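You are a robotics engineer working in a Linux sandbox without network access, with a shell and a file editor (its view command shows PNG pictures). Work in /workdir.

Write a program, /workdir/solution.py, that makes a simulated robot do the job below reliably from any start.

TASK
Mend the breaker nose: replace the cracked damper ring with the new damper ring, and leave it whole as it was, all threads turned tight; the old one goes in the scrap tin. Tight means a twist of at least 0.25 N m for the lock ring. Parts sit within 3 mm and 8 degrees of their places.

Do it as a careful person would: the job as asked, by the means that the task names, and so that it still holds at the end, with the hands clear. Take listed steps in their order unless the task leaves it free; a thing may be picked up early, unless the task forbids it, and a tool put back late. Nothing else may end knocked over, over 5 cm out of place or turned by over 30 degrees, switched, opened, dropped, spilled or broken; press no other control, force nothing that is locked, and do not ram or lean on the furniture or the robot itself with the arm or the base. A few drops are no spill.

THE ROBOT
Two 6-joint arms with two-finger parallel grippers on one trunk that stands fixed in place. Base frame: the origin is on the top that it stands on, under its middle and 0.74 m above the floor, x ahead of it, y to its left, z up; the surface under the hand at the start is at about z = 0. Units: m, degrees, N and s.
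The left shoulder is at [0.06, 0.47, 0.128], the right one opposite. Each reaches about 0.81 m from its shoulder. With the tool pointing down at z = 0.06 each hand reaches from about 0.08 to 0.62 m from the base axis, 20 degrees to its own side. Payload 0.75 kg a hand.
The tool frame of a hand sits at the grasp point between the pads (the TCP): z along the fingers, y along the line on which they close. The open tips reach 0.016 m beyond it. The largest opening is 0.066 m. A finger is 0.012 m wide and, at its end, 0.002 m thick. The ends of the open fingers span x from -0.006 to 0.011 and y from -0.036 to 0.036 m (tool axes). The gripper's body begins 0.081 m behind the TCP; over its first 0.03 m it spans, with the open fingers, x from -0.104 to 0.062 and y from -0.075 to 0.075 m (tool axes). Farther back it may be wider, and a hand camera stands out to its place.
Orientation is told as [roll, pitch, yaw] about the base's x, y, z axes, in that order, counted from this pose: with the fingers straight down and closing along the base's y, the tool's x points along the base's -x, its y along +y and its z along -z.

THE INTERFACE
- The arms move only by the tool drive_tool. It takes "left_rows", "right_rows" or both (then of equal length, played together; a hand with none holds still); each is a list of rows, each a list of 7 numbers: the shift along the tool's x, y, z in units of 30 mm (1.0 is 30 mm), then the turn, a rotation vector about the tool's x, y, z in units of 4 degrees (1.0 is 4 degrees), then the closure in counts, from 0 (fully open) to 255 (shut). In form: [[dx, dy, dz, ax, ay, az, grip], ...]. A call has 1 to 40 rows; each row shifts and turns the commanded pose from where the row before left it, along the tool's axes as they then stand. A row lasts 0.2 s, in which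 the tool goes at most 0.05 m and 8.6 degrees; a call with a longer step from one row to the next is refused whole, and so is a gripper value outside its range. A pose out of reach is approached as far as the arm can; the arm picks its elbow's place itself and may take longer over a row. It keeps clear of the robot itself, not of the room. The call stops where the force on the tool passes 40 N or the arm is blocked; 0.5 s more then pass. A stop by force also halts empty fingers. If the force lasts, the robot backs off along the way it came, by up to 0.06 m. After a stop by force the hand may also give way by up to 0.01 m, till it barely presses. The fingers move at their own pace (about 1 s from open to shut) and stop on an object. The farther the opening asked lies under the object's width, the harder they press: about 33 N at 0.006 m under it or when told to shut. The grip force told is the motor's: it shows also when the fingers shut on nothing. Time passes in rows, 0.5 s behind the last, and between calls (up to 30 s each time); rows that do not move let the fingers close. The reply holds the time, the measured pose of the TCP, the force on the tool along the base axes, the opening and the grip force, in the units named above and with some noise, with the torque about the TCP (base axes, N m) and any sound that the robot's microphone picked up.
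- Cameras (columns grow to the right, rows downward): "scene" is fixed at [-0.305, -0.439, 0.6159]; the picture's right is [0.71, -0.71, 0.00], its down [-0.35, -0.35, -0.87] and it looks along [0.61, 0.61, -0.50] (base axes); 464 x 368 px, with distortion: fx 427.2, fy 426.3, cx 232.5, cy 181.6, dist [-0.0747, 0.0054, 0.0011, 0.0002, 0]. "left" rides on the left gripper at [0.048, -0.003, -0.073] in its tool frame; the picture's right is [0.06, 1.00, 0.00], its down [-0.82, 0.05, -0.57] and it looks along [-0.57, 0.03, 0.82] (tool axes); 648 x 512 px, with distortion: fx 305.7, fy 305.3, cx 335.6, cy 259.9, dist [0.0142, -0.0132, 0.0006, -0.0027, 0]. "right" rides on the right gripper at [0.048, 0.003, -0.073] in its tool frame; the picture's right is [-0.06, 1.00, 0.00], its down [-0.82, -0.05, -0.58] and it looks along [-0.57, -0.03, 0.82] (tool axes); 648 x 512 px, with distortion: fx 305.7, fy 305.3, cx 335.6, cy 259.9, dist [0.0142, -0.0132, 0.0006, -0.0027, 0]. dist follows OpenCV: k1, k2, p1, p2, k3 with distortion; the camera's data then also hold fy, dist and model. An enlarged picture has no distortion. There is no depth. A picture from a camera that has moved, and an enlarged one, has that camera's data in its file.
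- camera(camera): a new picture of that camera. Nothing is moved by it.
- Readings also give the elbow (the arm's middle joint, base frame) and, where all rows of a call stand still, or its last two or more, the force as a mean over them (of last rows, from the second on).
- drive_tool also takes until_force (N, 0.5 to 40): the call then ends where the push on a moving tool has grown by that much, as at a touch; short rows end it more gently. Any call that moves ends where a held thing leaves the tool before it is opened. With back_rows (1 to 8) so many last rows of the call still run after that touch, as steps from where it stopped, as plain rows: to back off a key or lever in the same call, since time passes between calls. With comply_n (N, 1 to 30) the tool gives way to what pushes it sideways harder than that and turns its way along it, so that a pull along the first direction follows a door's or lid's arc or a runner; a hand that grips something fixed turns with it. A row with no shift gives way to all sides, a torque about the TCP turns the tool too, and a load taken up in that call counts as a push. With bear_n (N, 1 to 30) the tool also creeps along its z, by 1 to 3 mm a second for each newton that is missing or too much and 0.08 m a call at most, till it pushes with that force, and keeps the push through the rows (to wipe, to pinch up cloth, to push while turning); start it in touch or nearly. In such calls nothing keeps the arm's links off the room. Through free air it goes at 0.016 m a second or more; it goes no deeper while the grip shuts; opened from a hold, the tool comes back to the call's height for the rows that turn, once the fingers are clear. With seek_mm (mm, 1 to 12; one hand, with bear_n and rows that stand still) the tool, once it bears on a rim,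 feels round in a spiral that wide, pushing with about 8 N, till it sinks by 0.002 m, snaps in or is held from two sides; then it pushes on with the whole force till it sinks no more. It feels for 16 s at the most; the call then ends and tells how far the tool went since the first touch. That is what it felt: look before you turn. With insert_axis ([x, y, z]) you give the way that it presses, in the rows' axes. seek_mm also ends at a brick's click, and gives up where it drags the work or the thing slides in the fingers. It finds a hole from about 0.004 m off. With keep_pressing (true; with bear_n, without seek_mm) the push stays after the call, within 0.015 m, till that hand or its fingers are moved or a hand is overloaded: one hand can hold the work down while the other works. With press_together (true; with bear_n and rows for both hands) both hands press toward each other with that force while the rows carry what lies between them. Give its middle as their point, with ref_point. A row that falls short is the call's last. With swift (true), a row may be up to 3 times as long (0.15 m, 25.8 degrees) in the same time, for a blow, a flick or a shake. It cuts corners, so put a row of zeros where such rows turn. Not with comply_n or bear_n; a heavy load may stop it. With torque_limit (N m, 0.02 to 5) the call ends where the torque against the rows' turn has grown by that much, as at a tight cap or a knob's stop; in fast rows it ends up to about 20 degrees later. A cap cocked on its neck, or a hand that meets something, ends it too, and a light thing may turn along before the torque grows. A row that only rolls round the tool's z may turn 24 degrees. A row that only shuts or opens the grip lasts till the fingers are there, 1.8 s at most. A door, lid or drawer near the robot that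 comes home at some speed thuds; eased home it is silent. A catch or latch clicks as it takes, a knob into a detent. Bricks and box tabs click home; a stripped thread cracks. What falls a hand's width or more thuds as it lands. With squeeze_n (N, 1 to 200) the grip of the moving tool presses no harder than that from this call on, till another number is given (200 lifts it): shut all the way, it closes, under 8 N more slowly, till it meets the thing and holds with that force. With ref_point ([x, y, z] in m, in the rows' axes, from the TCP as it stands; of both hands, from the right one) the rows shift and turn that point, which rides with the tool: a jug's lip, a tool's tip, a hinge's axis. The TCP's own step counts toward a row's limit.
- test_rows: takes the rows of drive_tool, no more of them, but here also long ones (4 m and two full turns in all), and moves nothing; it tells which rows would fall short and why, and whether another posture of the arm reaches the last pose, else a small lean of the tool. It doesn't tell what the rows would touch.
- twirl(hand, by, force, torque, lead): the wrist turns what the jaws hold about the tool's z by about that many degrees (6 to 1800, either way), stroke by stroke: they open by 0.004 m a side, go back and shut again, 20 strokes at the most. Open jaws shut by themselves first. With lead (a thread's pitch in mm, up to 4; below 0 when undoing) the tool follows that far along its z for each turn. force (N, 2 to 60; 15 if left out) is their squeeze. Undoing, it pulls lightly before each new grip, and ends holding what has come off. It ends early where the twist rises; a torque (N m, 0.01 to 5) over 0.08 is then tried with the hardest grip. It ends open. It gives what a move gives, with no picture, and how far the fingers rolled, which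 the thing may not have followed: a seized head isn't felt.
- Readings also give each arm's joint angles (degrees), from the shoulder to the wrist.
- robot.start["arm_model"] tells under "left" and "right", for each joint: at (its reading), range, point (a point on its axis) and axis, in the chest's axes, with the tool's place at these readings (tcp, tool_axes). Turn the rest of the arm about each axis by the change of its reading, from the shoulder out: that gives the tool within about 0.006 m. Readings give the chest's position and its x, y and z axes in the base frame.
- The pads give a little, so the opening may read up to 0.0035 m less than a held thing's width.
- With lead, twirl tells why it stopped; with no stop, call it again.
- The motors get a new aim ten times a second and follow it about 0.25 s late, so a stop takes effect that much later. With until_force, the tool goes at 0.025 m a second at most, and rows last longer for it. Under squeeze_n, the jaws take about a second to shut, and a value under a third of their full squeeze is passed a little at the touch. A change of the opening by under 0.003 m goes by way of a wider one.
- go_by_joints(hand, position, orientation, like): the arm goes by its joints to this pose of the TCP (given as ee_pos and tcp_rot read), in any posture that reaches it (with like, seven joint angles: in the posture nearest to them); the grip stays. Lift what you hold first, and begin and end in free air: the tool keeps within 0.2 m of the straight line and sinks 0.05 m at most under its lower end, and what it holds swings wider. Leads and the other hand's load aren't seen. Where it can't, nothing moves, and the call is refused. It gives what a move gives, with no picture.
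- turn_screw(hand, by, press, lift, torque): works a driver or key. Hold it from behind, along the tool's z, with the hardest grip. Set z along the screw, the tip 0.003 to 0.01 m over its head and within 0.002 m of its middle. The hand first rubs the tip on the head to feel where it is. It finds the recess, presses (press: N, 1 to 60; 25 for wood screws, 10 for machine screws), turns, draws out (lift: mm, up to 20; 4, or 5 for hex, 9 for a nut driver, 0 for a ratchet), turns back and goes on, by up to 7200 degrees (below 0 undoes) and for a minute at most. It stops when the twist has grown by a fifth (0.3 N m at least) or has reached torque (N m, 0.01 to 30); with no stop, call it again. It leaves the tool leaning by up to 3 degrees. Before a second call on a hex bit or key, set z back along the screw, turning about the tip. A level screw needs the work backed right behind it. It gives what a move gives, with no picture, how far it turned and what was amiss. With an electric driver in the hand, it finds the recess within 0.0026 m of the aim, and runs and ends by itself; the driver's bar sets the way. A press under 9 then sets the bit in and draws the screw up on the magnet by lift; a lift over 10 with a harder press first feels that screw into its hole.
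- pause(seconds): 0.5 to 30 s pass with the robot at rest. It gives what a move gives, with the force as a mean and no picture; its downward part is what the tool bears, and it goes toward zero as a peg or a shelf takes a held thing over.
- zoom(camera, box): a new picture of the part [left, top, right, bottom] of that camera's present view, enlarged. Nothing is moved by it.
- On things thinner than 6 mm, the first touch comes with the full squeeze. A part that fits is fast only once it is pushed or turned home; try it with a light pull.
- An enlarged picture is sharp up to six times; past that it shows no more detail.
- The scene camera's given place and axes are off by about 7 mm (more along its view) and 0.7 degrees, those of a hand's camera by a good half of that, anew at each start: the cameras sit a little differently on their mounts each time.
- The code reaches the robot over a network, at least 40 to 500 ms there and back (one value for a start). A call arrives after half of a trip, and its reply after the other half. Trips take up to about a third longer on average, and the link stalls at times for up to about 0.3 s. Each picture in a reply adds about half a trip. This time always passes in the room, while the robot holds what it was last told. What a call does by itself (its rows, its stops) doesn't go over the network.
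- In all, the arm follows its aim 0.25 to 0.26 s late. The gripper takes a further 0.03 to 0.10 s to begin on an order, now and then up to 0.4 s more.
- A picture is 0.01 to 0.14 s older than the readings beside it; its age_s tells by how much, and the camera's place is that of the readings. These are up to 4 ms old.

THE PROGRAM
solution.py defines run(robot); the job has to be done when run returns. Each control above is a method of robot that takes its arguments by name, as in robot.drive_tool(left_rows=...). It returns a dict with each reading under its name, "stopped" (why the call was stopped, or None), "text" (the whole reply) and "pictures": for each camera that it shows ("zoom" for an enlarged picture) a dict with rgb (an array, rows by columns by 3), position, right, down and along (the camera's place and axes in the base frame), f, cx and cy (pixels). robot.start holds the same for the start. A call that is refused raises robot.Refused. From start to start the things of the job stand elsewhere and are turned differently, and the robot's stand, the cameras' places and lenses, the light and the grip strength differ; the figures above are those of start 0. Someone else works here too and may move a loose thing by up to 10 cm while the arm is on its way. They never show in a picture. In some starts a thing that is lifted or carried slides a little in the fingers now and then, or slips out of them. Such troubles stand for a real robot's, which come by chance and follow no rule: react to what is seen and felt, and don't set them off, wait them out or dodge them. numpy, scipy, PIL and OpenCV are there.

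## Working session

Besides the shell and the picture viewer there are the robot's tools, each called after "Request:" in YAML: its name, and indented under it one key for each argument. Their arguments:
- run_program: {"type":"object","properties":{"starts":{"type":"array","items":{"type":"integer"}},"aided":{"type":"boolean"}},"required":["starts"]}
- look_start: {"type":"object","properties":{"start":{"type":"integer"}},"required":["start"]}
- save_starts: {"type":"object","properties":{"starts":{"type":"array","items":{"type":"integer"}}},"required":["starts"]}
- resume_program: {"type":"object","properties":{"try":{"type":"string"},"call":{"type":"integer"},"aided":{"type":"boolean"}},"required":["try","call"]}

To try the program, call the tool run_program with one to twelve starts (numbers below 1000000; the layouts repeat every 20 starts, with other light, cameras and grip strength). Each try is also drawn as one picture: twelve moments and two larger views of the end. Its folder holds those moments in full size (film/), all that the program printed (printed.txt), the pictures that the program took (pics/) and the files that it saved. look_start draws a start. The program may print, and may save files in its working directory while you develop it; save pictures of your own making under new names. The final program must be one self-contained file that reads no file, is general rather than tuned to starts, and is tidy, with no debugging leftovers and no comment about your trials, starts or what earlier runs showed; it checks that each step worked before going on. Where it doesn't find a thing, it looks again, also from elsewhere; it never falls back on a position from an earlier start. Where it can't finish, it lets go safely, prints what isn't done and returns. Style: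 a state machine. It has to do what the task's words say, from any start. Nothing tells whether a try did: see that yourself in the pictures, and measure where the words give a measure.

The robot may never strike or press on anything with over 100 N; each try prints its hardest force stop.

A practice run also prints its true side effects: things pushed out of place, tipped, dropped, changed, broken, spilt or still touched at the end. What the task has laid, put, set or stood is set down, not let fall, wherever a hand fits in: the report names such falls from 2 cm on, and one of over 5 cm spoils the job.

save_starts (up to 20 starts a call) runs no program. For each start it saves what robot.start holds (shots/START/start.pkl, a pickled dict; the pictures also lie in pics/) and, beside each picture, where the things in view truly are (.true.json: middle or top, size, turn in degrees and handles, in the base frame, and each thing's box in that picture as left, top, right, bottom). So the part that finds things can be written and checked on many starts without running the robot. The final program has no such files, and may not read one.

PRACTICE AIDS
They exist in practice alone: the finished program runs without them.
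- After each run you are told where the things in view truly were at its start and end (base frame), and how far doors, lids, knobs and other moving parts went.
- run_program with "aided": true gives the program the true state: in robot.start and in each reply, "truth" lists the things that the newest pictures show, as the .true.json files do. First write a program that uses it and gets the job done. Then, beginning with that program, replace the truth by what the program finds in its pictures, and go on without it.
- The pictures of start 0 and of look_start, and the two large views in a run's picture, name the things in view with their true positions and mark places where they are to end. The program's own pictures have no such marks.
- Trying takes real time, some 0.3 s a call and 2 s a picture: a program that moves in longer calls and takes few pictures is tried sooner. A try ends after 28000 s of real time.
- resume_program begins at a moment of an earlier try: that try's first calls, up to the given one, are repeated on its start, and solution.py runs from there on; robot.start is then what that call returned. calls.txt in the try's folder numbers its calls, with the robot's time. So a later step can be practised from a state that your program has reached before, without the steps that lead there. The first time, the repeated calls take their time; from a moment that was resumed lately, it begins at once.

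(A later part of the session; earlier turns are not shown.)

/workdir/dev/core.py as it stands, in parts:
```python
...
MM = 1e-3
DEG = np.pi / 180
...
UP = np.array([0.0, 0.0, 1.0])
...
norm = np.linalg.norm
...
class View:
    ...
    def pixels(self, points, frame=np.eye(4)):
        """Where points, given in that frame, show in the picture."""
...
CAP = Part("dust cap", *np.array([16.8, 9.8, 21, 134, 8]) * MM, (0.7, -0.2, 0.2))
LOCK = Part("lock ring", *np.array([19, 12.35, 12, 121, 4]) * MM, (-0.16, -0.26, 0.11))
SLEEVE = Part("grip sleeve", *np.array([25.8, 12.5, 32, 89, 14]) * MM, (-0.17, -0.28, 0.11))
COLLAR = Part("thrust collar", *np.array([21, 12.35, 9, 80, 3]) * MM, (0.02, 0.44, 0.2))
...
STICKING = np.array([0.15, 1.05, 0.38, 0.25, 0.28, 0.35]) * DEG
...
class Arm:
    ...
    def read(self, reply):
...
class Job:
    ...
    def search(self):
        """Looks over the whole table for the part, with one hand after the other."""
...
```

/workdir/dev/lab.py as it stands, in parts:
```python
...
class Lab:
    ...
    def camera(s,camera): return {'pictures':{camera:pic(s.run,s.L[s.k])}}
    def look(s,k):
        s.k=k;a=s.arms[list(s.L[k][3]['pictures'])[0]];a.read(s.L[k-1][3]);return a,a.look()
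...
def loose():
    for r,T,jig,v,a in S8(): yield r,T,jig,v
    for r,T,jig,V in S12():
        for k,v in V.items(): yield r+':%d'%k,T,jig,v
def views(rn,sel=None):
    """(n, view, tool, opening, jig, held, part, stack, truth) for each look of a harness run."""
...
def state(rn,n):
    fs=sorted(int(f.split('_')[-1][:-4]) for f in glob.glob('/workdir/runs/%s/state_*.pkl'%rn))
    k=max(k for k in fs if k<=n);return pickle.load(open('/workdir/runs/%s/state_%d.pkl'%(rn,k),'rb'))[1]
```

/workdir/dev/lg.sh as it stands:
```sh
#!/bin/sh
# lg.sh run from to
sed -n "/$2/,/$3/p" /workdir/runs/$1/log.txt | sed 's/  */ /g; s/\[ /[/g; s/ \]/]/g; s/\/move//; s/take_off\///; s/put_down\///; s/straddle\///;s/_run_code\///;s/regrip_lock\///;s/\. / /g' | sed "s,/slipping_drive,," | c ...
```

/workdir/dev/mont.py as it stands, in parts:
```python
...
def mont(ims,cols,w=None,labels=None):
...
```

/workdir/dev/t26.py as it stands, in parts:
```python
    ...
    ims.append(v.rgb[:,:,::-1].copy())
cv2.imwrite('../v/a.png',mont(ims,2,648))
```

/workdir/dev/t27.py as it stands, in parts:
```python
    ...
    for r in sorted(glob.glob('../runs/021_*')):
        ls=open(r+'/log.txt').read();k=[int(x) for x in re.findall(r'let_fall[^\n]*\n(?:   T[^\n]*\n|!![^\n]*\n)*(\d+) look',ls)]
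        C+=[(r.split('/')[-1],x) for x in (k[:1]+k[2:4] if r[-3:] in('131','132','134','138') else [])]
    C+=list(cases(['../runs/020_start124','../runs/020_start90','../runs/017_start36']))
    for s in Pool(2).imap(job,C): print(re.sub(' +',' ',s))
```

Request:
run_program:
  starts: [144,146,148,149,151,152,153,155]
  aided: true

```text
start 144: the program ran to its end; ended at 636 s after 317 calls; force stops 0; side effects: none; picture: runs/023_start144/film.png
truly, at the start (base frame, m): new damper ring middle [0.266, 0.086, 0.007], turned -176.0 degrees; grip sleeve middle [0.235, -0.01, 0.105], turned -90.0 degrees; lock ring middle [0.235, -0.01, 0.127], turned -90.0 degrees; dust cap middle [0.235, -0.01, 0.145], turned -90.0 degrees; cracked damper ring middle [0.235, -0.01, 0.073], turned -90.0 degrees; scrap tin top [0.193, -0.207, 0.004], turned -88.0 degrees; breaker leaflet middle [0.496, 0.092, 0.133], turned -86.0 degrees; scrap tin middle [0.193, -0.207, 0.018], turned -88.0 degrees
truly, at the end (base frame, m): new damper ring middle [0.235, -0.01, 0.073], turned 36.0 degrees; thrust collar middle [0.235, -0.01, 0.084], turned 150.0 degrees; grip sleeve middle [0.235, -0.01, 0.105], turned -89.0 degrees; lock ring middle [0.235, -0.01, 0.127], turned 20.0 degrees; dust cap middle [0.235, -0.01, 0.145], turned -99.0 degrees; cracked damper ring middle [0.192, -0.207, 0.011], turned -125.0 degrees; scrap tin top [0.192, -0.207, 0.004], turned -88.0 degrees; demolition breaker middle [0.489, -0.424, 0.04], turned -90.0 degrees; breaker leaflet middle [0.496, 0.092, 0.133], turned -86.0 degrees; scrap tin middle [0.192, -0.207, 0.018], turned -88.0 degrees
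calls 317 t 636 real 494 ['38 heard: thud', '38 INJECT cap at [-88. -70. 175.] -> [-89. -67. 0.] 0', '82 heard: thud', '82 INJECT lock at [ 83. -91. 144.] -> [ 75. -96. 0.] 0', '115 INJECT collar at [ 28. -56. 168.] -> [ 37. -183. 0.] 0', '128 INJECT old at [ 0. 2. 152.] -> [ 0. 0. 66.] 0']

start 146: the program ran to its end; ended at 688 s after 344 calls; force stops 0; side effects: none; picture: runs/023_start146/film.png
truly, at the start (base frame, m): new damper ring middle [0.211, 0.12, 0.007], turned -54.0 degrees; thrust collar middle [0.285, -0.01, 0.084], turned -90.0 degrees; grip sleeve middle [0.285, -0.01, 0.105], turned -90.0 degrees; lock ring middle [0.285, -0.01, 0.127], turned -90.0 degrees; dust cap middle [0.285, -0.01, 0.145], turned -90.0 degrees; cracked damper ring middle [0.285, -0.01, 0.073], turned -90.0 degrees; scrap tin top [0.198, -0.217, 0.004], turned -79.0 degrees; scrap tin middle [0.198, -0.217, 0.018], turned -79.0 degrees; breaker leaflet middle [0.498, -0.059, 0.133], turned -100.0 degrees
truly, at the end (base frame, m): new damper ring middle [0.285, -0.01, 0.073], turned -52.0 degrees; thrust collar middle [0.285, -0.01, 0.084], turned -91.0 degrees; grip sleeve middle [0.285, -0.01, 0.105], turned -72.0 degrees; lock ring middle [0.285, -0.01, 0.127], turned 16.0 degrees; dust cap middle [0.285, -0.01, 0.145], turned -66.0 degrees; cracked damper ring middle [0.212, -0.215, 0.011], turned 88.0 degrees; scrap tin top [0.198, -0.217, 0.004], turned -79.0 degrees; demolition breaker middle [0.539, -0.424, 0.04], turned -90.0 degrees; scrap tin middle [0.198, -0.217, 0.018], turned -79.0 degrees; breaker leaflet middle [0.498, -0.059, 0.133], turned -100.0 degrees
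calls 344 t 688 real 541 ['37 heard: thud', '37 INJECT cap at [-89. -68. 177.] -> [-97. -67. 0.] 0', '80 heard: thud', '80 INJECT lock at [ 30. -113. 144.] -> [ 24. -114. 0.] 0', '96 INJECT sleeve at [-25. 1. 158.] -> [-201. 0. 0.] 180', '131 INJECT old at [-20. -63. 173.] -> [-65. -95. 0.] 0']

start 148: the program ran to its end; ended at 1158 s after 649 calls; force stops 0; side effects: none; picture: runs/023_start148/film.png
truly, at the start (base frame, m): new damper ring middle [0.306, 0.186, 0.007], turned -127.0 degrees; grip sleeve middle [0.235, -0.01, 0.105], turned -90.0 degrees; lock ring middle [0.235, -0.01, 0.127], turned -90.0 degrees; dust cap middle [0.235, -0.01, 0.145], turned -90.0 degrees; cracked damper ring middle [0.235, -0.01, 0.073], turned -90.0 degrees; scrap tin top [0.186, -0.251, 0.004], turned -130.0 degrees; breaker leaflet middle [0.502, 0.02, 0.133], turned -88.0 degrees; scrap tin middle [0.186, -0.251, 0.018], turned -130.0 degrees
truly, at the end (base frame, m): new damper ring middle [0.235, -0.01, 0.073], turned -138.0 degrees; thrust collar middle [0.235, -0.01, 0.085], turned -89.0 degrees; grip sleeve middle [-0.07, -0.221, 0.016], turned 60.0 degrees; lock ring middle [0.287, -0.113, 0.006], turned -106.0 degrees; dust cap middle [0.343, -0.051, 0.011], turned -174.0 degrees; cracked damper ring middle [0.188, -0.25, 0.011], turned -28.0 degrees; scrap tin top [0.186, -0.251, 0.004], turned -130.0 degrees; demolition breaker middle [0.489, -0.424, 0.04], turned -90.0 degrees; scrap tin middle [0.186, -0.251, 0.018], turned -130.0 degrees; breaker leaflet middle [0.502, 0.02, 0.133], turned -88.0 degrees
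calls 649 t 1158 real 897 ['37 heard: thud, thud', '37 INJECT cap at [ 1. -84. 173.] -> [108. -41. 0.] 180', '98 heard: thud', '98 INJECT sleeve at [-63. -58. 173.] -> [-305. -211. 0.] 0', '131 sleeve SEARCH: the grip sleeve was not seen', '167 sleeve SEARCH: the grip sleeve was not seen', '505 INJECT collar at [ 1. 2. 151.] -> [ 1. 1. 120.] 17', '532 INJECT old at [ 1. 2. 145.] -> [ 0. 0. 66.] 0']

start 149: the program ran to its end; ended at 708 s after 344 calls; force stops 0; side effects: none; picture: runs/023_start149/film.png
truly, at the start (base frame, m): new damper ring middle [0.303, 0.08, 0.007], turned -21.0 degrees; grip sleeve middle [0.235, -0.01, 0.105], turned -90.0 degrees; lock ring middle [0.235, -0.01, 0.127], turned -90.0 degrees; dust cap middle [0.235, -0.01, 0.145], turned -90.0 degrees; cracked damper ring middle [0.235, -0.01, 0.073], turned -90.0 degrees; scrap tin top [0.184, -0.189, 0.004], turned -127.0 degrees; breaker leaflet middle [0.482, 0.139, 0.133], turned -94.0 degrees; scrap tin middle [0.184, -0.189, 0.018], turned -127.0 degrees; demolition breaker middle [0.489, -0.424, 0.04], turned -90.0 degrees
truly, at the end (base frame, m): new damper ring middle [0.235, -0.01, 0.073], turned -164.0 degrees; thrust collar middle [0.235, -0.01, 0.084], turned 129.0 degrees; grip sleeve middle [0.235, -0.01, 0.105], turned -100.0 degrees; lock ring middle [0.235, -0.01, 0.127], turned -156.0 degrees; dust cap middle [0.235, -0.01, 0.145], turned -86.0 degrees; cracked damper ring middle [0.186, -0.188, 0.011], turned -13.0 degrees; scrap tin top [0.184, -0.188, 0.004], turned -127.0 degrees; demolition breaker middle [0.489, -0.424, 0.04], turned -90.0 degrees; breaker leaflet middle [0.482, 0.139, 0.133], turned -94.0 degrees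; scrap tin middle [0.184, -0.188, 0.018], turned -127.0 degrees
calls 344 t 708 real 550 ['81 heard: thud', '81 INJECT lock at [-89. -80. 172.] -> [-85. -82. 0.] 0', '115 INJECT collar at [ 0. 0. 170.] -> [ 0. 0. 80.] 0', '127 INJECT collar at [ 0. 0. 171.] -> [ 0. 0. 80.] 0', '141 heard: thud', '141 INJECT collar at [-19. 19. 178.] -> [-23. 116. 0.] 180', '239 lock e held thing left the tool; the commanded pose is now the measured one']

start 151: the program ran to its end; ended at 1049 s after 556 calls; force stops 0; side effects: none; picture: runs/023_start151/film.png
truly, at the start (base frame, m): new damper ring middle [0.071, 0.117, 0.007], turned 94.0 degrees; grip sleeve middle [0.235, -0.01, 0.105], turned -90.0 degrees; lock ring middle [0.235, -0.01, 0.127], turned -90.0 degrees; dust cap middle [0.235, -0.01, 0.145], turned -90.0 degrees; cracked damper ring middle [0.235, -0.01, 0.073], turned -90.0 degrees; scrap tin top [0.248, -0.245, 0.004], turned -117.0 degrees; breaker leaflet middle [0.507, 0.106, 0.133], turned -88.0 degrees; scrap tin middle [0.248, -0.245, 0.018], turned -117.0 degrees; demolition breaker middle [0.489, -0.424, 0.04], turned -90.0 degrees
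truly, at the end (base frame, m): new damper ring middle [0.235, -0.01, 0.073], turned -8.0 degrees; thrust collar middle [0.235, -0.01, 0.085], turned -90.0 degrees; grip sleeve middle [0.235, -0.01, 0.105], turned -90.0 degrees; lock ring middle [0.172, -0.07, 0.013], turned 57.0 degrees; dust cap middle [0.284, -0.111, 0.011], turned 139.0 degrees; cracked damper ring middle [0.245, -0.247, 0.011], turned 171.0 degrees; scrap tin top [0.248, -0.245, 0.004], turned -117.0 degrees; demolition breaker middle [0.489, -0.424, 0.04], turned -90.0 degrees; scrap tin middle [0.248, -0.245, 0.018], turned -117.0 degrees; breaker leaflet middle [0.507, 0.106, 0.133], turned -88.0 degrees
calls 556 t 1049 real 808 ['226 heard: thud', '226 INJECT lock at [-60. -61. 179.] -> [-63. -60. -3.] 24']

start 152: the program ran to its end; ended at 1035 s after 546 calls; force stops 0; side effects: none; picture: runs/023_start152/film.png
truly, at the start (base frame, m): new damper ring middle [0.283, 0.162, 0.007], turned 31.0 degrees; thrust collar middle [0.285, 0.04, 0.084], turned -90.0 degrees; grip sleeve middle [0.285, 0.04, 0.105], turned -90.0 degrees; lock ring middle [0.285, 0.04, 0.127], turned -90.0 degrees; dust cap middle [0.285, 0.04, 0.145], turned -90.0 degrees; cracked damper ring middle [0.285, 0.04, 0.073], turned -90.0 degrees; scrap tin top [0.212, -0.148, 0.004], turned -92.0 degrees; breaker leaflet middle [0.478, 0.076, 0.133], turned -86.0 degrees; scrap tin middle [0.212, -0.148, 0.018], turned -92.0 degrees
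truly, at the end (base frame, m): new damper ring middle [0.283, 0.162, 0.007], turned 31.0 degrees; thrust collar middle [0.285, 0.04, 0.084], turned -90.0 degrees; grip sleeve middle [0.285, 0.04, 0.105], turned -90.0 degrees; lock ring middle [0.285, 0.04, 0.127], turned -90.0 degrees; dust cap middle [0.166, 0.101, 0.017], turned -157.0 degrees; cracked damper ring middle [0.285, 0.04, 0.073], turned -90.0 degrees; scrap tin top [0.212, -0.148, 0.004], turned -92.0 degrees; demolition breaker middle [0.539, -0.374, 0.04], turned -90.0 degrees; breaker leaflet middle [0.478, 0.076, 0.133], turned -86.0 degrees; scrap tin middle [0.212, -0.148, 0.018], turned -92.0 degrees
calls 546 t 1035 real 728 ['42 heard: thud', '42 INJECT cap at [-109. 25. 174.] -> [-119. 61. -5.] 90', '75 cap SEARCH: the dust cap was not seen', '111 cap SEARCH: the dust cap was not seen']

start 153: the program ran to its end; ended at 849 s after 391 calls; force stops 0; side effects: nose collar was dropped, not set down; nose sleeve was dropped, not set down; picture: runs/023_start153/film.png
truly, at the start (base frame, m): new damper ring middle [0.344, 0.128, 0.007], turned -21.0 degrees; grip sleeve middle [0.285, -0.01, 0.105], turned -90.0 degrees; lock ring middle [0.285, -0.01, 0.127], turned -90.0 degrees; dust cap middle [0.285, -0.01, 0.145], turned -90.0 degrees; cracked damper ring middle [0.285, -0.01, 0.073], turned -90.0 degrees; scrap tin top [0.319, -0.171, 0.004], turned -94.0 degrees; scrap tin middle [0.319, -0.171, 0.018], turned -94.0 degrees; breaker leaflet middle [0.541, -0.001, 0.133], turned -85.0 degrees
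truly, at the end (base frame, m): new damper ring middle [0.285, -0.01, 0.073], turned -26.0 degrees; thrust collar middle [0.285, -0.01, 0.084], turned -93.0 degrees; grip sleeve middle [0.285, -0.01, 0.105], turned 12.0 degrees; lock ring middle [0.285, -0.01, 0.127], turned 170.0 degrees; dust cap middle [0.285, -0.01, 0.145], turned -91.0 degrees; cracked damper ring middle [0.317, -0.169, 0.011], turned -155.0 degrees; scrap tin top [0.319, -0.171, 0.004], turned -94.0 degrees; demolition breaker middle [0.539, -0.424, 0.04], turned -90.0 degrees; scrap tin middle [0.319, -0.171, 0.018], turned -94.0 degrees
calls 391 t 849 real 633 ['104 heard: thud', '104 INJECT sleeve at [-83. 13. 170.] -> [-84. 14. 0.] 0', '187 heard: thud', '187 INJECT collar at [-176. -74. 181.] -> [-174. -76. 0.] 0', '201 INJECT collar at [-178. -75. 180.] -> [-175. -76. 0.] 0', '248 INJECT sleeve at [-115. 20. 168.] -> [-225. 112. 0.] 180', '299 lock e held thing left the tool; the commanded pose is now the measured one']

start 155: the program ran to its end; ended at 1638 s after 767 calls; force stops 0; side effects: none; picture: runs/023_start155/film.png
truly, at the start (base frame, m): new damper ring middle [0.147, 0.024, 0.007], turned 61.0 degrees; thrust collar middle [0.235, -0.01, 0.084], turned -90.0 degrees; grip sleeve middle [0.235, -0.01, 0.105], turned -90.0 degrees; lock ring middle [0.235, -0.01, 0.127], turned -90.0 degrees; dust cap middle [0.235, -0.01, 0.145], turned -90.0 degrees; cracked damper ring middle [0.235, -0.01, 0.073], turned -90.0 degrees; scrap tin top [0.275, -0.226, 0.004], turned -90.0 degrees; scrap tin middle [0.275, -0.226, 0.018], turned -90.0 degrees; breaker leaflet middle [0.444, 0.132, 0.133], turned -78.0 degrees; demolition breaker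 middle [0.489, -0.424, 0.04], turned -90.0 degrees
truly, at the end (base frame, m): new damper ring middle [0.235, -0.01, 0.073], turned -31.0 degrees; thrust collar middle [0.235, -0.01, 0.085], turned 37.0 degrees; grip sleeve middle [0.235, -0.01, 0.105], turned 98.0 degrees; lock ring middle [0.235, -0.01, 0.127], turned -102.0 degrees; dust cap middle [0.118, -0.097, 0.011], turned 88.0 degrees; cracked damper ring middle [0.273, -0.226, 0.011], turned -56.0 degrees; scrap tin top [0.275, -0.226, 0.004], turned -90.0 degrees; demolition breaker middle [0.489, -0.424, 0.04], turned -90.0 degrees; breaker leaflet middle [0.444, 0.132, 0.133], turned -78.0 degrees; scrap tin middle [0.275, -0.226, 0.018], turned -90.0 degrees
calls 767 t 1637 real 1231 ['38 heard: thud', '38 INJECT cap at [-88. -80. 173.] -> [-96. -84. 0.] 0', '83 heard: thud', '83 INJECT lock at [ 42. -40. 171.] -> [ 98. -75. 0.] 180', '121 INJECT collar at [-63. -65. 170.] -> [-75. -64. -1.] 12', '141 heard: thud, thud', '141 INJECT old at [ 5. -29. 171.] -> [ 7. -86. 0.] 0', '576 lock UNSCREW: the fingers did not settle round the lock ring', '593 lock SCREW: the fingers did not settle over the lock ring', '628 lock SCREW: the fingers did not settle round the lock ring', '645 lock SCREW: the fingers did not settle over the lock ring']
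```

```bash
cd /workdir && grep "^==" runs/023_start155/log.txt | awk '{printf "%s:%s-%s ", $2,$3,$4}' | sed 's/[0-9]*:CHOOSE-[a-zA-Z]* //g' | cut -c1-1500; echo; N=22 W=150 dev/lg.sh 023_start148 '^50[7] ' 'PUT_DOWN collar'; for r in 149 153; do grep -B2 -A2 "^[0-9].*left the tool" runs/023_start$r/log.txt | sed 's/  */ /g' | cut -c1-140; done
```

```text
0:SURVEY-None 15:SURVEY-None 30:CHART-None 30:TAKE_OFF-cap 37:PUT_DOWN-cap 38:RECOVER-cap 42:SEARCH-cap 45:UNSCREW-lock 52:UNSCREW-lock 59:UNSCREW-lock 67:UNSCREW-lock 74:TAKE_OFF-lock 82:PUT_DOWN-lock 83:RECOVER-lock 87:SEARCH-lock 90:TAKE_OFF-sleeve 100:PUT_DOWN-sleeve 110:TAKE_OFF-collar 120:PUT_DOWN-collar 121:RECOVER-collar 125:SEARCH-collar 128:TAKE_OFF-old 140:PUT_DOWN-old 141:RECOVER-old 145:SEARCH-old 148:PICK_UP-old 159:PUT_DOWN-old 170:PICK_UP-new 181:SLIDE_ON-new 193:INSPECT-new 194:PICK_UP-collar 204:SLIDE_ON-collar 213:INSPECT-collar 214:PICK_UP-sleeve 221:SLIDE_ON-sleeve 233:INSPECT-sleeve 234:PICK_UP-lock 245:SLIDE_ON-lock 255:INSPECT-lock 256:SCREW-lock 262:SCREW-lock 270:SCREW-lock 278:SCREW-lock 286:SCREW-lock 295:SCREW-lock 302:SCREW-lock 312:SCREW-lock 322:UNSCREW-lock 329:UNSCREW-lock 338:UNSCREW-lock 345:UNSCREW-lock 354:TAKE_OFF-lock 363:SLIDE_ON-lock 371:INSPECT-lock 372:SCREW-lock 381:SCREW-lock 389:SCREW-lock 396:SCREW-lock 403:SCREW-lock 411:SCREW-lock 419:SCREW-lock 427:SCREW-lock 434:UNSCREW-lock 440:UNSCREW-lock 448:UNSCREW-lock 456:UNSCREW-lock 464:TAKE_OFF-lock 471:SLIDE_ON-lock 480:INSPECT-lock 481:SCREW-lock 489:SCREW-lock 498:SCREW-lock 506:SCREW-lock 514:SCREW-lock 522:SCREW-lock 531:SCREW-lock 539:SCREW-lock 548:UNSCREW-lock 559:UNSCREW-lock 576:RECOVER-lock 580:SCREW-lock 593:RECOVER-lock 597:SCREW-lock 611:SCREW-lock 628:RECOVER-lock 632:SCREW-lock 645:RECOVER-lock 649:SCREW-lock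 662:RECOVER-lock 666:SCREW-lock 679:RECOVER-lock 683:SCRE

507 r glide 5 [2.9 4.1 177.3] [-0.1 -0.5] j6 -3 w 56.0 g 0 [-4 -10 -5.] -0.03 
508 look
 jig 0.90 217 [-0 0.1 -0.2]
 spindle collar 124.5 tilt 0
== 508 TAKE_OFF collar t 903 real 705
509 look
 jig 0.90 216 [0.1 0.1 -0.]
510 r glide 7 [2.1 2.2 142.] [0 -0.4] j6 -2 w 56.0 g 0 [2 5 -3.] 0.01 
511 r glide 5 [0.7 2.2 127.5] [-0.3 -0.2] j6 -2 w 56.0 g 0 [3 8 2.] 0.0 
512 r pinch/grip 2 [1.5 1.8 127.5] [-0.1 -0.3] j6 -2 w 41.1 g 34 [2 5 0.] 0.03 
513 r glide 7 [1.5 1.8 139.2] [-0.1 -0.4] j6 -2 w 41.1 g 33 [4 10 1.] -0.01 
 T collar [1 1 132.] tilt 17 yaw -91.0
514 r glide 11 [0.9 2.4 181.5] [-0.1 -0.] j6 -2 w 41.1 g 33 [-3 -6 -3.] -0.04 foot [-0.7 0.6 178.4] 
 T collar [0 1 174.] tilt 16 yaw -90.0
== 514 PUT_DOWN collar t 913 real 711
237 r settle/move/slipping_drive 4 [-86.3 -78.4 3.9] [0.4 0.5] j6 -38 w 52.8 g 0 [1. 9. 0.] -0.02 
238 r pinch/grip/slipping_drive 2 [-86.2 -78.3 3.9] [0.3 0.6] j6 -38 w 36.8 g 33 [-1. 0. -0.] 0.0 
239 r glide/move/slipping_drive 8 [-86.1 -79.5 49.2] [0.3 0.1] j6 -38 w 24.9 g 0 [1. 1. 0.] 0.02 foot [-86.6 -80.7 45.1] ['stopped in row 8 
PICK_UP: the right arm was stopped: stopped in row 8 (right hand): the held thing left the tool; the commanded pose is now the measured one
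!! lock e held thing left the tool; the commanded pose is now the measured one
 T lock [ -69. -139. 51.] tilt 1 yaw 107.0
== 298 SLIDE_ON lock t 654 real 471
299 r travel/move/slipping_drive 19 [ -72.8 -134.9 188.3] [0.7 1.9] j6 -83 w 25.1 g 0 [1. 4. 4.] -0.03 foot [ -71.1 -135. 183.6] ['heard: th
 T lock [ -46. -100. 0.] tilt 0 yaw 102.0
!! heard: thud
```

```bash
cd /workdir/dev && cat > t28.py <<'E'
from lab import *
for run in sys.argv[1:]:
    ns=sorted(int(f.split('_')[-1][:-4]) for f in glob.glob('../runs/'+run+'/state_*'))[1:]
    for n in (ns[::6] if len(sys.argv)==2 else ns[-6:-5]):
        a=state(run,n).arm;print(run,n,a.lag/([MM]*3+[DEG]*3),a.sticking/STICKING)
E
python3 t28.py 023_start155; python3 t28.py $(ls ../runs | grep ^020); N=12 W=120 ./lg.sh 023_start155 '^56[2] ' '^57[6] '
```

```text
023_start155 30 [0. 0. 0. 0. 0. 0.] [1. 1. 1. 1. 1. 1.]
023_start155 59 [ 0.5  0.1  1.1  0.1  0.  -0.1] [1.6 1.  0.9 0.9 0.8 0.7]
023_start155 90 [ 0.5  0.3  3.1  0.2  0.  -0.2] [1.5 1.  1.2 0.7 1.2 0.8]
023_start155 128 [ 0.4  0.9  3.   0.4 -0.  -0.3] [1.6 1.  1.  0.6 1.2 1.3]
023_start155 170 [-1.2  0.7  2.7  0.2 -0.1 -0.3] [1.6 1.  1.6 0.9 1.2 1.5]
023_start155 214 [-1.4  1.1  0.6 -0.   0.2 -0.3] [1.6 1.  1.6 1.4 1.6 0.8]
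023_start155 256 [-0.2 -0.3  2.6  0.1  0.1 -0.2] [1.6 1.3 1.  1.1 1.2 1.2]
023_start155 302 [-0.8 -0.5  4.5  0.4  0.1 -0.2] [1.1 1.3 0.8 0.5 1.2 0.8]
023_start155 354 [ 0.1 -0.6  7.6  0.6 -0.1 -1. ] [1.3 1.3 0.6 0.4 0.5 1.6]
023_start155 396 [-0.4 -0.6  6.8  0.6 -0.  -1.2] [1.1 1.3 1.2 0.4 0.9 0.9]
023_start155 440 [-0.7 -0.9  6.8  0.7 -0.1 -1.4] [0.9 1.4 1.6 0.5 1.6 1.6]
023_start155 481 [-0.2 -0.8  7.   0.6 -0.1 -1.5] [0.9 1.5 1.2 0.3 1.1 1.6]
023_start155 531 [-1.3 -0.8  8.   0.8 -0.1 -1.5] [0.8 1.5 1.6 0.6 1.6 1.6]
023_start155 593 [-0.5 -0.7  7.4  0.6 -0.1 -1.5] [0.9 1.6 0.4 0.5 1.6 1.6]
023_start155 649 [-0.8 -1.4  6.2  0.4 -0.  -1.5] [1.2 1.6 1.1 0.5 1.2 1.6]
023_start155 700 [-0.  -1.6  6.5  0.3  0.  -1.5] [1.2 1.6 1.2 0.3 0.7 1.6]
023_start155 751 [ 0.2 -1.8  4.8  0.2  0.1 -1.5] [1.5 1.2 0.7 0.4 0.5 1.6]
020_start121 259 [ 0.8  1.9  1.2  0.3 -0.4 -0.2] [1.5 1.2 0.9 1.3 0.5 1.4]
020_start123 276 [ 2.   1.6  4.8  0.5 -0.4 -0.2] [0.8 1.3 0.3 0.7 0.3 0.9]
020_start124 271 [ 0.  -1.2  3.1  0.2 -0.1 -0.2] [1.5 1.4 0.9 1.6 0.7 0.8]
020_start125 463 [ 0.  -0.2 -2.3  0.1  0.2 -0.2] [1.1 1.  1.2 0.8 0.7 1.6]
020_start127 270 [ 0.4  0.   3.8  0.4  0.2 -0.5] [1.6 1.4 1.3 1.1 1.6 0.5]
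020_start128 266 [ 0.3 -0.4  1.3  0.2  0.2 -0.2] [0.6 1.5 0.7 0.9 0.7 0.3]
020_start129 252 [ 0.2  0.6  0.2  0.1  0.2 -0.4] [1.5 1.  0.8 1.1 0.8 0.7]
020_start130 344 [-0.5 -0.3  2.7  0.4 -0.2 -0.2] [1.4 1.4 1.1 0.7 1.  1.2]
020_start70 301 [-0.2  0.3  1.2 -0.1 -0.2 -0.2] [1.  1.2 1.  0.5 0.7 0.9]
020_start72 289 [-0.1  0.1  0.5 -0.1  0.1 -0.4] [1.6 1.4 1.6 1.1 1.6 1.3]
020_start77 257 [ 1.2  1.   0.6 -0.  -0.1 -0.3] [1.5 1.1 0.6 0.7 0.4 0.8]
020_start90 308 [ 0.9 -1.3 -5.4 -0.6  0.1 -0.5] [1.1 1.  1.  1.4 0.7 0.9]
562 look
 jig 0.98 191 [-0.1 0.2 0.2]
563 r settle 4 [-0.2 -0 122.] [0 0.4] j6 150 w 52.7 g 0 [-2 -4 -7.] -0.04 
564 r settle 4 [-0.2 0.3 125.5] [0.2 0.3] j6 150 w 52.7 g 0 [-3 -8 -6.] 0.01 
565 r settle 4 [-0.7 0.7 126.7] [-0.1 0.4] j6 150 w 52.7 g 0 [-2 -1 -3.] -0.03 
566 r settle 4 [0.3 0.5 125.6] [0.3 0.4] j6 150 w 52.7 g 0 [6 12 2.] 0.02 
567 r settle 4 [0.5 0.3 126.9] [0.1 0.5] j6 150 w 52.7 g 0 [4 12 4.] -0.03 
568 r settle 4 [0.1 -0.4 124.6] [0.1 0.3] j6 150 w 52.7 g 0 [3 11 2.] -0.04 
569 r settle 4 [0.2 -0.8 124.9] [0.1 0.2] j6 150 w 52.7 g 0 [4 10 1.] -0.09 
570 r settle 4 [0.1 -0.5 125.2] [0.2 0.4] j6 150 w 52.7 g 0 [4 9 1.] -0.02 
571 r settle 4 [0.1 -0.3 125.7] [0.2 0.4] j6 150 w 52.7 g 0 [4 13 2.] -0.02 
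572 r settle 4 [-0.5 0 126.] [0.1 0.5] j6 150 w 52.7 g 0 [2 5 -1.] 0.02 
```

```bash
cd /workdir/dev && cat > t29.py <<'E'
from lab import *
import re
ims=[]
def hover(run,part):
    ls=open('../runs/'+run+'/log.txt').read();m=re.search(r'PICK_UP %s.*?(\d+) look.*?(\d+) look'%part,ls,re.S);return m and int(m.group(2))
def crop(run,n,part):
    for n,v,tool,op,jig,held,p,stack,T in views(run,[n]):
        k=max(int(f.split('_')[-1][:-4]) for f in glob.glob('../runs/'+run+'/state_*') if int(f.split('_')[-1][:-4])<=n)
        c=v.pixels(state(run,k).bench.loose[part]+part.height*.7*UP);d=norm(v.camera[:3,3]-state(run,k).bench.loose[part]);w=int(306*.085/d)
        im=cv2.resize(cv2.getRectSubPix(v.rgb,(w,w),tuple(map(float,c))),(300,300),interpolation=cv2.INTER_CUBIC)[:,:,::-1].copy();cv2.putText(im,'%s %s'%(part.name,T[part.name]['tilt']),(4,16),0,.5,(0,0,0));ims.append(im)
crop('023_start144',hover('023_start144','lock'),LOCK);crop('023_start144',hover('023_start144','collar'),COLLAR);crop('023_start144',hover('023_start144','sleeve'),SLEEVE);crop('023_start144',hover('023_start144','cap'),CAP)
crop('023_start155',hover('023_start155','lock'),LOCK);crop('023_start149',hover('023_start149','collar'),COLLAR);crop('023_start146',hover('023_start146','sleeve'),SLEEVE)
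crop('023_start148',int(re.search(r'(\d+) look\n(?:   [^\n]*\n)*?   find cap \[',open('../runs/023_start148/log.txt').read()).group(1)),CAP)
cv2.imwrite('../v/a.png',mont(ims,4,300))
E
python3 t29.py
```

```text
Traceback (most recent call last):
  File "/workdir/dev/t29.py", line 11, in <module>
    crop('023_start144',hover('023_start144','lock'),LOCK);crop('023_start144',hover('023_start144','collar'),COLLAR);crop('023_start144',hover('023_start144','sleeve'),SLEEVE);crop('023_start144',hover('023_start144','cap'),CAP)
                                                           ~~~~^^^^^^^^^^^^^^^^^^^^^^^^^^^^^^^^^^^^^^^^^^^^^^^^^^^^^^
  File "/workdir/dev/t29.py", line 9, in crop
    c=v.pixels(state(run,k).bench.loose[part]+part.height*.7*UP);d=norm(v.camera[:3,3]-state(run,k).bench.loose[part]);w=int(306*.085/d)
               ~~~~~~~~~~~~~~~~~~~~~~~~^^^^^^
KeyError: Part(name='thrust collar', radius=np.float64(0.021), bore=np.float64(0.01235), height=np.float64(0.009000000000000001), seat=np.float64(0.08), pinch=np.float64(0.003), hue=(0.02, 0.44, 0.2))
```

View /workdir/v/a.png

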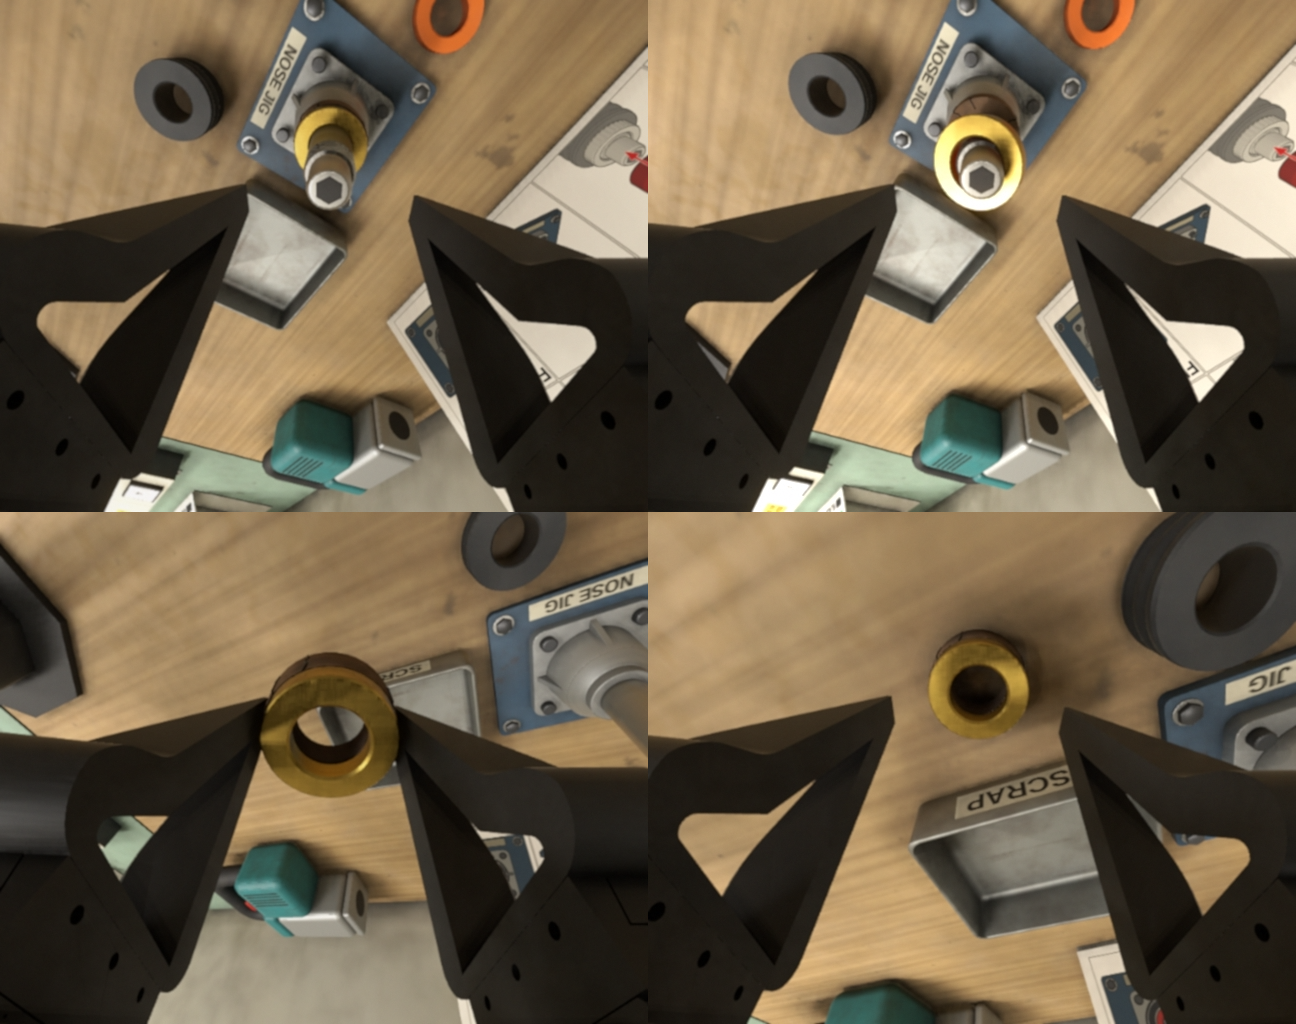

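```bash
cd /workdir; wc -l src/*; cat src/60_arm.py
```

```text
   18 src/00_head.py
   54 src/10_geometry.py
  168 src/20_edges.py
   34 src/30_fingers.py
   44 src/35_table.py
  103 src/40_jig.py
   25 src/45_tin.py
  123 src/50_parts.py
  276 src/60_arm.py
  156 src/70_bench.py
  556 src/80_job.py
 1557 total
# ---------------------------------------------------------------- the arms

JOINTS = [0, 1, 3, 4, 5, 6]
SHOULDER, ROLL = 1, 5
ALL_JOINTS, BUT_SHOULDER = np.ones(6), np.arange(6) != SHOULDER
LOWEST = np.array([-30, -17, 26, -60, -60, -169]) * DEG
HIGHEST = np.array([120, 67, 170, 60, 122, 169]) * DEG
ELBOW_IN = np.array([0, 7, 0, 0, 0, 0]) * DEG
STICKING = np.array([0.15, 1.05, 0.38, 0.25, 0.28, 0.35]) * DEG
SAG = np.array([0, -0.35, 0, 0.3, 0, 0]) * DEG
MOST_LAG = np.array([5 * MM] * 2 + [8 * MM] + [1.5 * DEG] * 3)
WIDEST = 66 * MM
TIP = 16 * MM


def hand_at(position, yaw, lean=0.0):
    """The tool's pose with the fingertips at that place, pointing down but for a lean about their middle."""
    upright = pose(TIP * UP, FINGERS_DOWN)
    step = np.array([0, 0, 2 * MM * abs(lean), 0, lean, 0])
    return level(position, yaw) @ nudged(upright, step, np.array([-3.2 * MM, 0, 0]))


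def senses(turns):
    return np.clip(turns / (0.1 * DEG), -1, 1)


class Chain:
    """An arm's kinematics, as its motors know them."""

    def __init__(self, start, side):
        model = start["arm_model"][side]
        chest = np.array(start["chest position"])
        self.home = np.radians(model["at"])[JOINTS]
        self.points = np.array(model["point"])[JOINTS] + chest
        self.axes = [axis / norm(axis) for axis in np.array(model["axis"])[JOINTS]]
        axes = Rotation.from_matrix(np.array(model["tool_axes"]).T).as_matrix()
        self.tool = pose(model["tcp"] + chest, axes)

    def forward(self, joints):
        """The tool's pose and Jacobian."""
        link, axes, points = np.eye(4), [], []
        for axis, point, angle in zip(self.axes, self.points, joints - self.home):
            axes.append(link[:3, :3] @ axis)
            points.append(carried(link, point))
            rotation = turn(axis * angle)
            link = link @ pose(point - rotation @ point, rotation)
        tool = link @ self.tool
        return tool, np.c_[np.cross(axes, tool[:3, 3] - points), axes].T

    def solve(self, goal, joints, moving=ALL_JOINTS):
        """The joints, from these on, that bring the tool nearest to the goal."""
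        weight = np.array([1, 1, 1, 0.05, 0.05, 0.05])
        for _ in range(15):
            tool, slope = self.forward(joints)
            slope = slope * moving * weight[:, None]
            miss = gap(goal, tool) * weight
            step = np.linalg.solve(slope.T @ slope + 1e-7 * np.eye(6), slope.T @ miss)
            joints = joints + step / max(1, abs(step).max() / 0.4)
            if abs(step).max() < 1e-5:
                break
        return joints


class Arm:
    """One arm, moved by the true pose of its tool, which it learns from sightings of the jig.

    The bias holds what the six joints truly have beyond their readings, a shift of the whole arm
    and a shift of the fingers off the wrist's axis.
    """

    def __init__(self, robot, side):
        self.robot, self.side = robot, side
        self.chain = Chain(robot.start, side)
        self.inward = -np.sign(self.chain.points[SHOULDER][1])
        view = View(robot.start["pictures"][side])
        fit = fit_fingers(view, self.chain.tool, robot.start[side + "_grip_width"])
        self.told_mount = inverse(self.chain.tool) @ view.camera
        self.mount, self.mount_count = inverse(fit.frame) @ view.camera, fit.count
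        self.forget()
        self.lag, self.sticking = np.zeros(6), STICKING
        self.closure = 0.0
        self.read(robot.start)
        self.aim = self.joints

    # What the arm knows

    def forget(self):
        self.bias = np.zeros(11)
        self.doubt = np.diag([*np.array([4, 1, 1, 3, 3, 4]) * DEG, *np.array([40, 40, 2, 1.5, 1.5]) * MM]) ** 2
        self.sighted_at = None

    def read(self, reply):
        side = self.side
        rotation = Rotation.from_euler("xyz", reply[side + "_tcp_rot"], degrees=True).as_matrix()
        told = pose(reply[side + "_ee_pos"], rotation @ FINGERS_DOWN)
        rounded = np.radians(reply[side + "_joint angles"])[JOINTS]
        self.joints = self.chain.solve(told, rounded, BUT_SHOULDER)
        self.opening = reply[side + "_grip_width"]
        self.squeeze = reply[side + "_gripper_force"]
        self.twist = reply[side + "_wrist_torque"][2]
        self.reply = reply

    def tool_at(self, joints, bias=None):
        bias = self.bias if bias is None else bias
        return pose(bias[6:9]) @ self.chain.forward(joints + bias[:6])[0] @ pose([*bias[9:], 0])

    @property
    def tool(self):
        return self.tool_at(self.joints)

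    @property
    def tips(self):
        return carried(self.tool, TIP * UP)

    @property
    def yaw(self):
        return bearing(-self.tool[:, 0])

    @property
    def shoulder(self):
        return (self.chain.points[SHOULDER] + self.bias[6:9]) * [1, 1, 0]

    def distance(self, position):
        return norm((position - self.shoulder)[..., :2], axis=-1)

    def post(self, swing, distance, height, roll=0):
        """A pose at that distance from the shoulder; swing and roll are in degrees, inward."""
        way = turn(self.inward * swing * DEG * UP)[:, 0]
        return hand_at(self.shoulder + distance * way + height * UP, self.inward * (swing + roll) * DEG)

    def outward(self, position):
        return bearing(position - self.shoulder)

    def joints_for(self, tool, near=None, moving=ALL_JOINTS):
        """The readings at which the tool truly has that pose."""
        if near is None:
            outward = self.outward(tool[:3, 3])
            roll = wrapped(outward - bearing(-tool[:, 0]))
            near = np.array([self.inward * outward, 0.3, 1.3, 0, 1.5, self.inward * roll])
        goal = pose(-self.bias[6:9]) @ tool @ pose([*-self.bias[9:], 0])
        return wrapped(self.chain.solve(goal, near + self.bias[:6], moving) - self.bias[:6])

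    def reaches(self, tool, margin=0):
        joints = self.joints_for(tool)
        return (norm(gap(tool, self.tool_at(joints))) < 1e-4
                and (joints > LOWEST + margin).all() and (joints < HIGHEST).all())

    def within_reach(self, tool):
        """That pose, eased as little as the arm needs: near by moved out, far off leant and drawn in."""
        tips = carried(tool, TIP * UP)
        out = turn(self.outward(tips) * UP)[:, 0]
        for step in range(16):
            if self.distance(tips) < 0.36:
                shift, lean = step, 0
            else:
                shift, lean = min(6 - step, 0), min(step, 6)
            eased = nudged(tool, np.r_[out * shift * 15 * MM, np.cross(out, UP) * lean * 3 * DEG], tips)
            if self.reaches(eased, ELBOW_IN):
                return eased
        raise Trouble(f"the {self.side} arm does not reach that far")

    def look(self, find_mount=False):
        """A new picture of the hand's camera, with the camera's true pose."""
        view = View(self.robot.camera(camera=self.side)["pictures"][self.side])
        self.joints = self.chain.solve(view.camera @ inverse(self.told_mount), self.joints)
        if find_mount:
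            view.camera = self.tool @ self.told_mount
            fit = fit_fingers(view, self.tool, self.opening)
            if fit.count > self.mount_count:
                self.mount, self.mount_count = inverse(fit.frame) @ view.camera, fit.count
        view.camera = self.tool @ self.mount
        cover_fingers(view, self.tool, self.opening)
        return view

    def learn(self, view, fit, jig):
        """Corrects the bias by a sighting of the jig (a Kalman step)."""
        if self.sighted_at is not None:
            moved = min(1.0, 0.1 + norm(self.joints - self.sighted_at))
            self.doubt[:6, :6] += moved * np.diag(np.array([0.1, 0.1, 0.1, 0.3, 0.3, 0.2]) * DEG) ** 2
        self.sighted_at = self.joints
        seen = self.mount @ inverse(view.camera) @ fit.frame
        noise = 4 * inverse(fit.information + np.eye(6))
        noise += np.diag([0.1 * MM] * 3 + [0.03 * DEG] * 3) ** 2

        def miss_at(bias):
            return gap(inverse(jig) @ self.tool_at(self.joints, bias) @ seen, np.eye(4))

        bias = self.bias
        for _ in range(3):
            miss, slope = slopes(miss_at, bias)
            gain = self.doubt @ slope.T @ inverse(slope @ self.doubt @ slope.T + noise)
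            bias = self.bias - gain @ (miss + slope @ (self.bias - bias))
        self.bias, self.doubt = bias, self.doubt - gain @ slope @ self.doubt
        view.camera = self.tool @ self.mount

    # What the arm does

    def roll_rows(self, angle, swing):
        """Rows that turn the hand about its own axis, anticlockwise from above."""
        count = int(np.ceil(abs(angle) / swing + 1e-9))
        self.aim = self.aim - self.inward * angle * np.eye(6)[ROLL]
        return [[0, 0, 0, 0, 0, float(-angle / count / (4 * DEG)), self.closure]] * count

    def rows_to(self, joints, stride=35 * MM):
        """Rows that take the command along a straight line to the pose of these joints."""
        roll = self.inward * (self.aim - joints)[ROLL]
        rows = self.roll_rows(roll, 22 * DEG) if abs(roll) > 45 * DEG else []
        here, there = (self.chain.forward(end)[0] for end in (self.aim, joints))
        way = gap(there, here)
        count = int(np.ceil(max(1, norm(way[:3]) / stride, norm(way[3:]) / (7 * DEG))))
        for between in np.linspace(self.aim, joints, count + 1)[1:]:
            there = pose(here[:3, 3] + way[:3] / count, self.chain.forward(between)[0][:3, :3])
            step = gap(inverse(here) @ there, np.eye(4)) / ([30 * MM] * 3 + [4 * DEG] * 3)
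            rows.append([*step.tolist(), self.closure])
            here = there
        self.aim = joints
        return rows

    def still(self, count):
        return [[0.0] * 6 + [self.closure]] * count

    def drive(self, rows, **options):
        """Plays the rows, and tells whether they ran to their end."""
        for first in range(0, len(rows), 40):
            options[self.side + "_rows"] = rows[first:first + 40]
            self.read(self.robot.drive_tool(**options))
            if self.reply["stopped"] or "as far as the arm can" in self.reply["text"]:
                self.aim = self.joints
                return False
        return True

    def move(self, *tools, stride=35 * MM, halt=1):
        """Goes through the poses. Each joint is led by its friction and eased at the end."""
        rows, joints = [], self.joints
        for tool in tools:
            before, joints = joints, self.joints_for(tool)
            command = joints + SAG + np.linalg.solve(self.chain.forward(joints)[1], self.lag)
            rows += self.rows_to(command + self.sticking * senses(joints - before), stride) + self.still(halt)
        if not self.drive(rows + self.still(2 - halt) + self.rows_to(command)):
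            raise Trouble(f"the {self.side} arm was stopped: {self.reply['stopped'] or 'out of reach'}")

    def glide(self, tool, stride=4 * MM):
        """Goes there slowly, along a straight line."""
        start, way = self.tool, gap(tool, self.tool)
        count = int(np.ceil(max(1, norm(way[:3]) / stride)))
        self.move(*(nudged(start, way * (step + 1) / count) for step in range(count)), halt=0)

    def settle(self, tool, sideways, upright, tries=10):
        """Trims the pose in free air, sparing the shoulder, which sticks most."""
        for attempt in range(tries + 1):
            miss = gap(tool, self.tool)
            there = norm(miss[:2]) < sideways and abs(miss[2]) < upright and norm(miss[3:]) < 1.3 * DEG
            if there or attempt == tries:
                return there
            joints = self.joints_for(tool, self.joints, BUT_SHOULDER)
            if norm(gap(tool, self.tool_at(joints))[3:]) > 0.7 * DEG:
                joints = self.joints_for(tool)
            sense = senses(joints - self.joints)
            self.move(self.tool_at(joints), stride=10 * MM)
            short = (joints - self.joints) * sense
            self.sticking = np.clip(self.sticking + 0.3 * short, 0.3 * STICKING, 1.6 * STICKING)
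            self.lag = np.clip(self.lag + 0.2 * gap(self.tool_at(joints), self.tool), -MOST_LAG, MOST_LAG)

    def roll(self, angle, swing, **options):
        """Rolls the hand, and tells how far it turned."""
        before = self.joints[ROLL]
        self.drive(self.roll_rows(angle, swing), **options)
        return self.inward * (before - self.joints[ROLL])

    def spread(self, opening):
        """Sets the opening for the moves to come."""
        self.closure = float(np.interp(opening / MM, [0, 6, 18.8, 35, 50, 66], [255, 230, 180, 120, 60, 0]))

    def grip(self, opening):
        self.spread(opening)
        self.drive(self.still(2))
```

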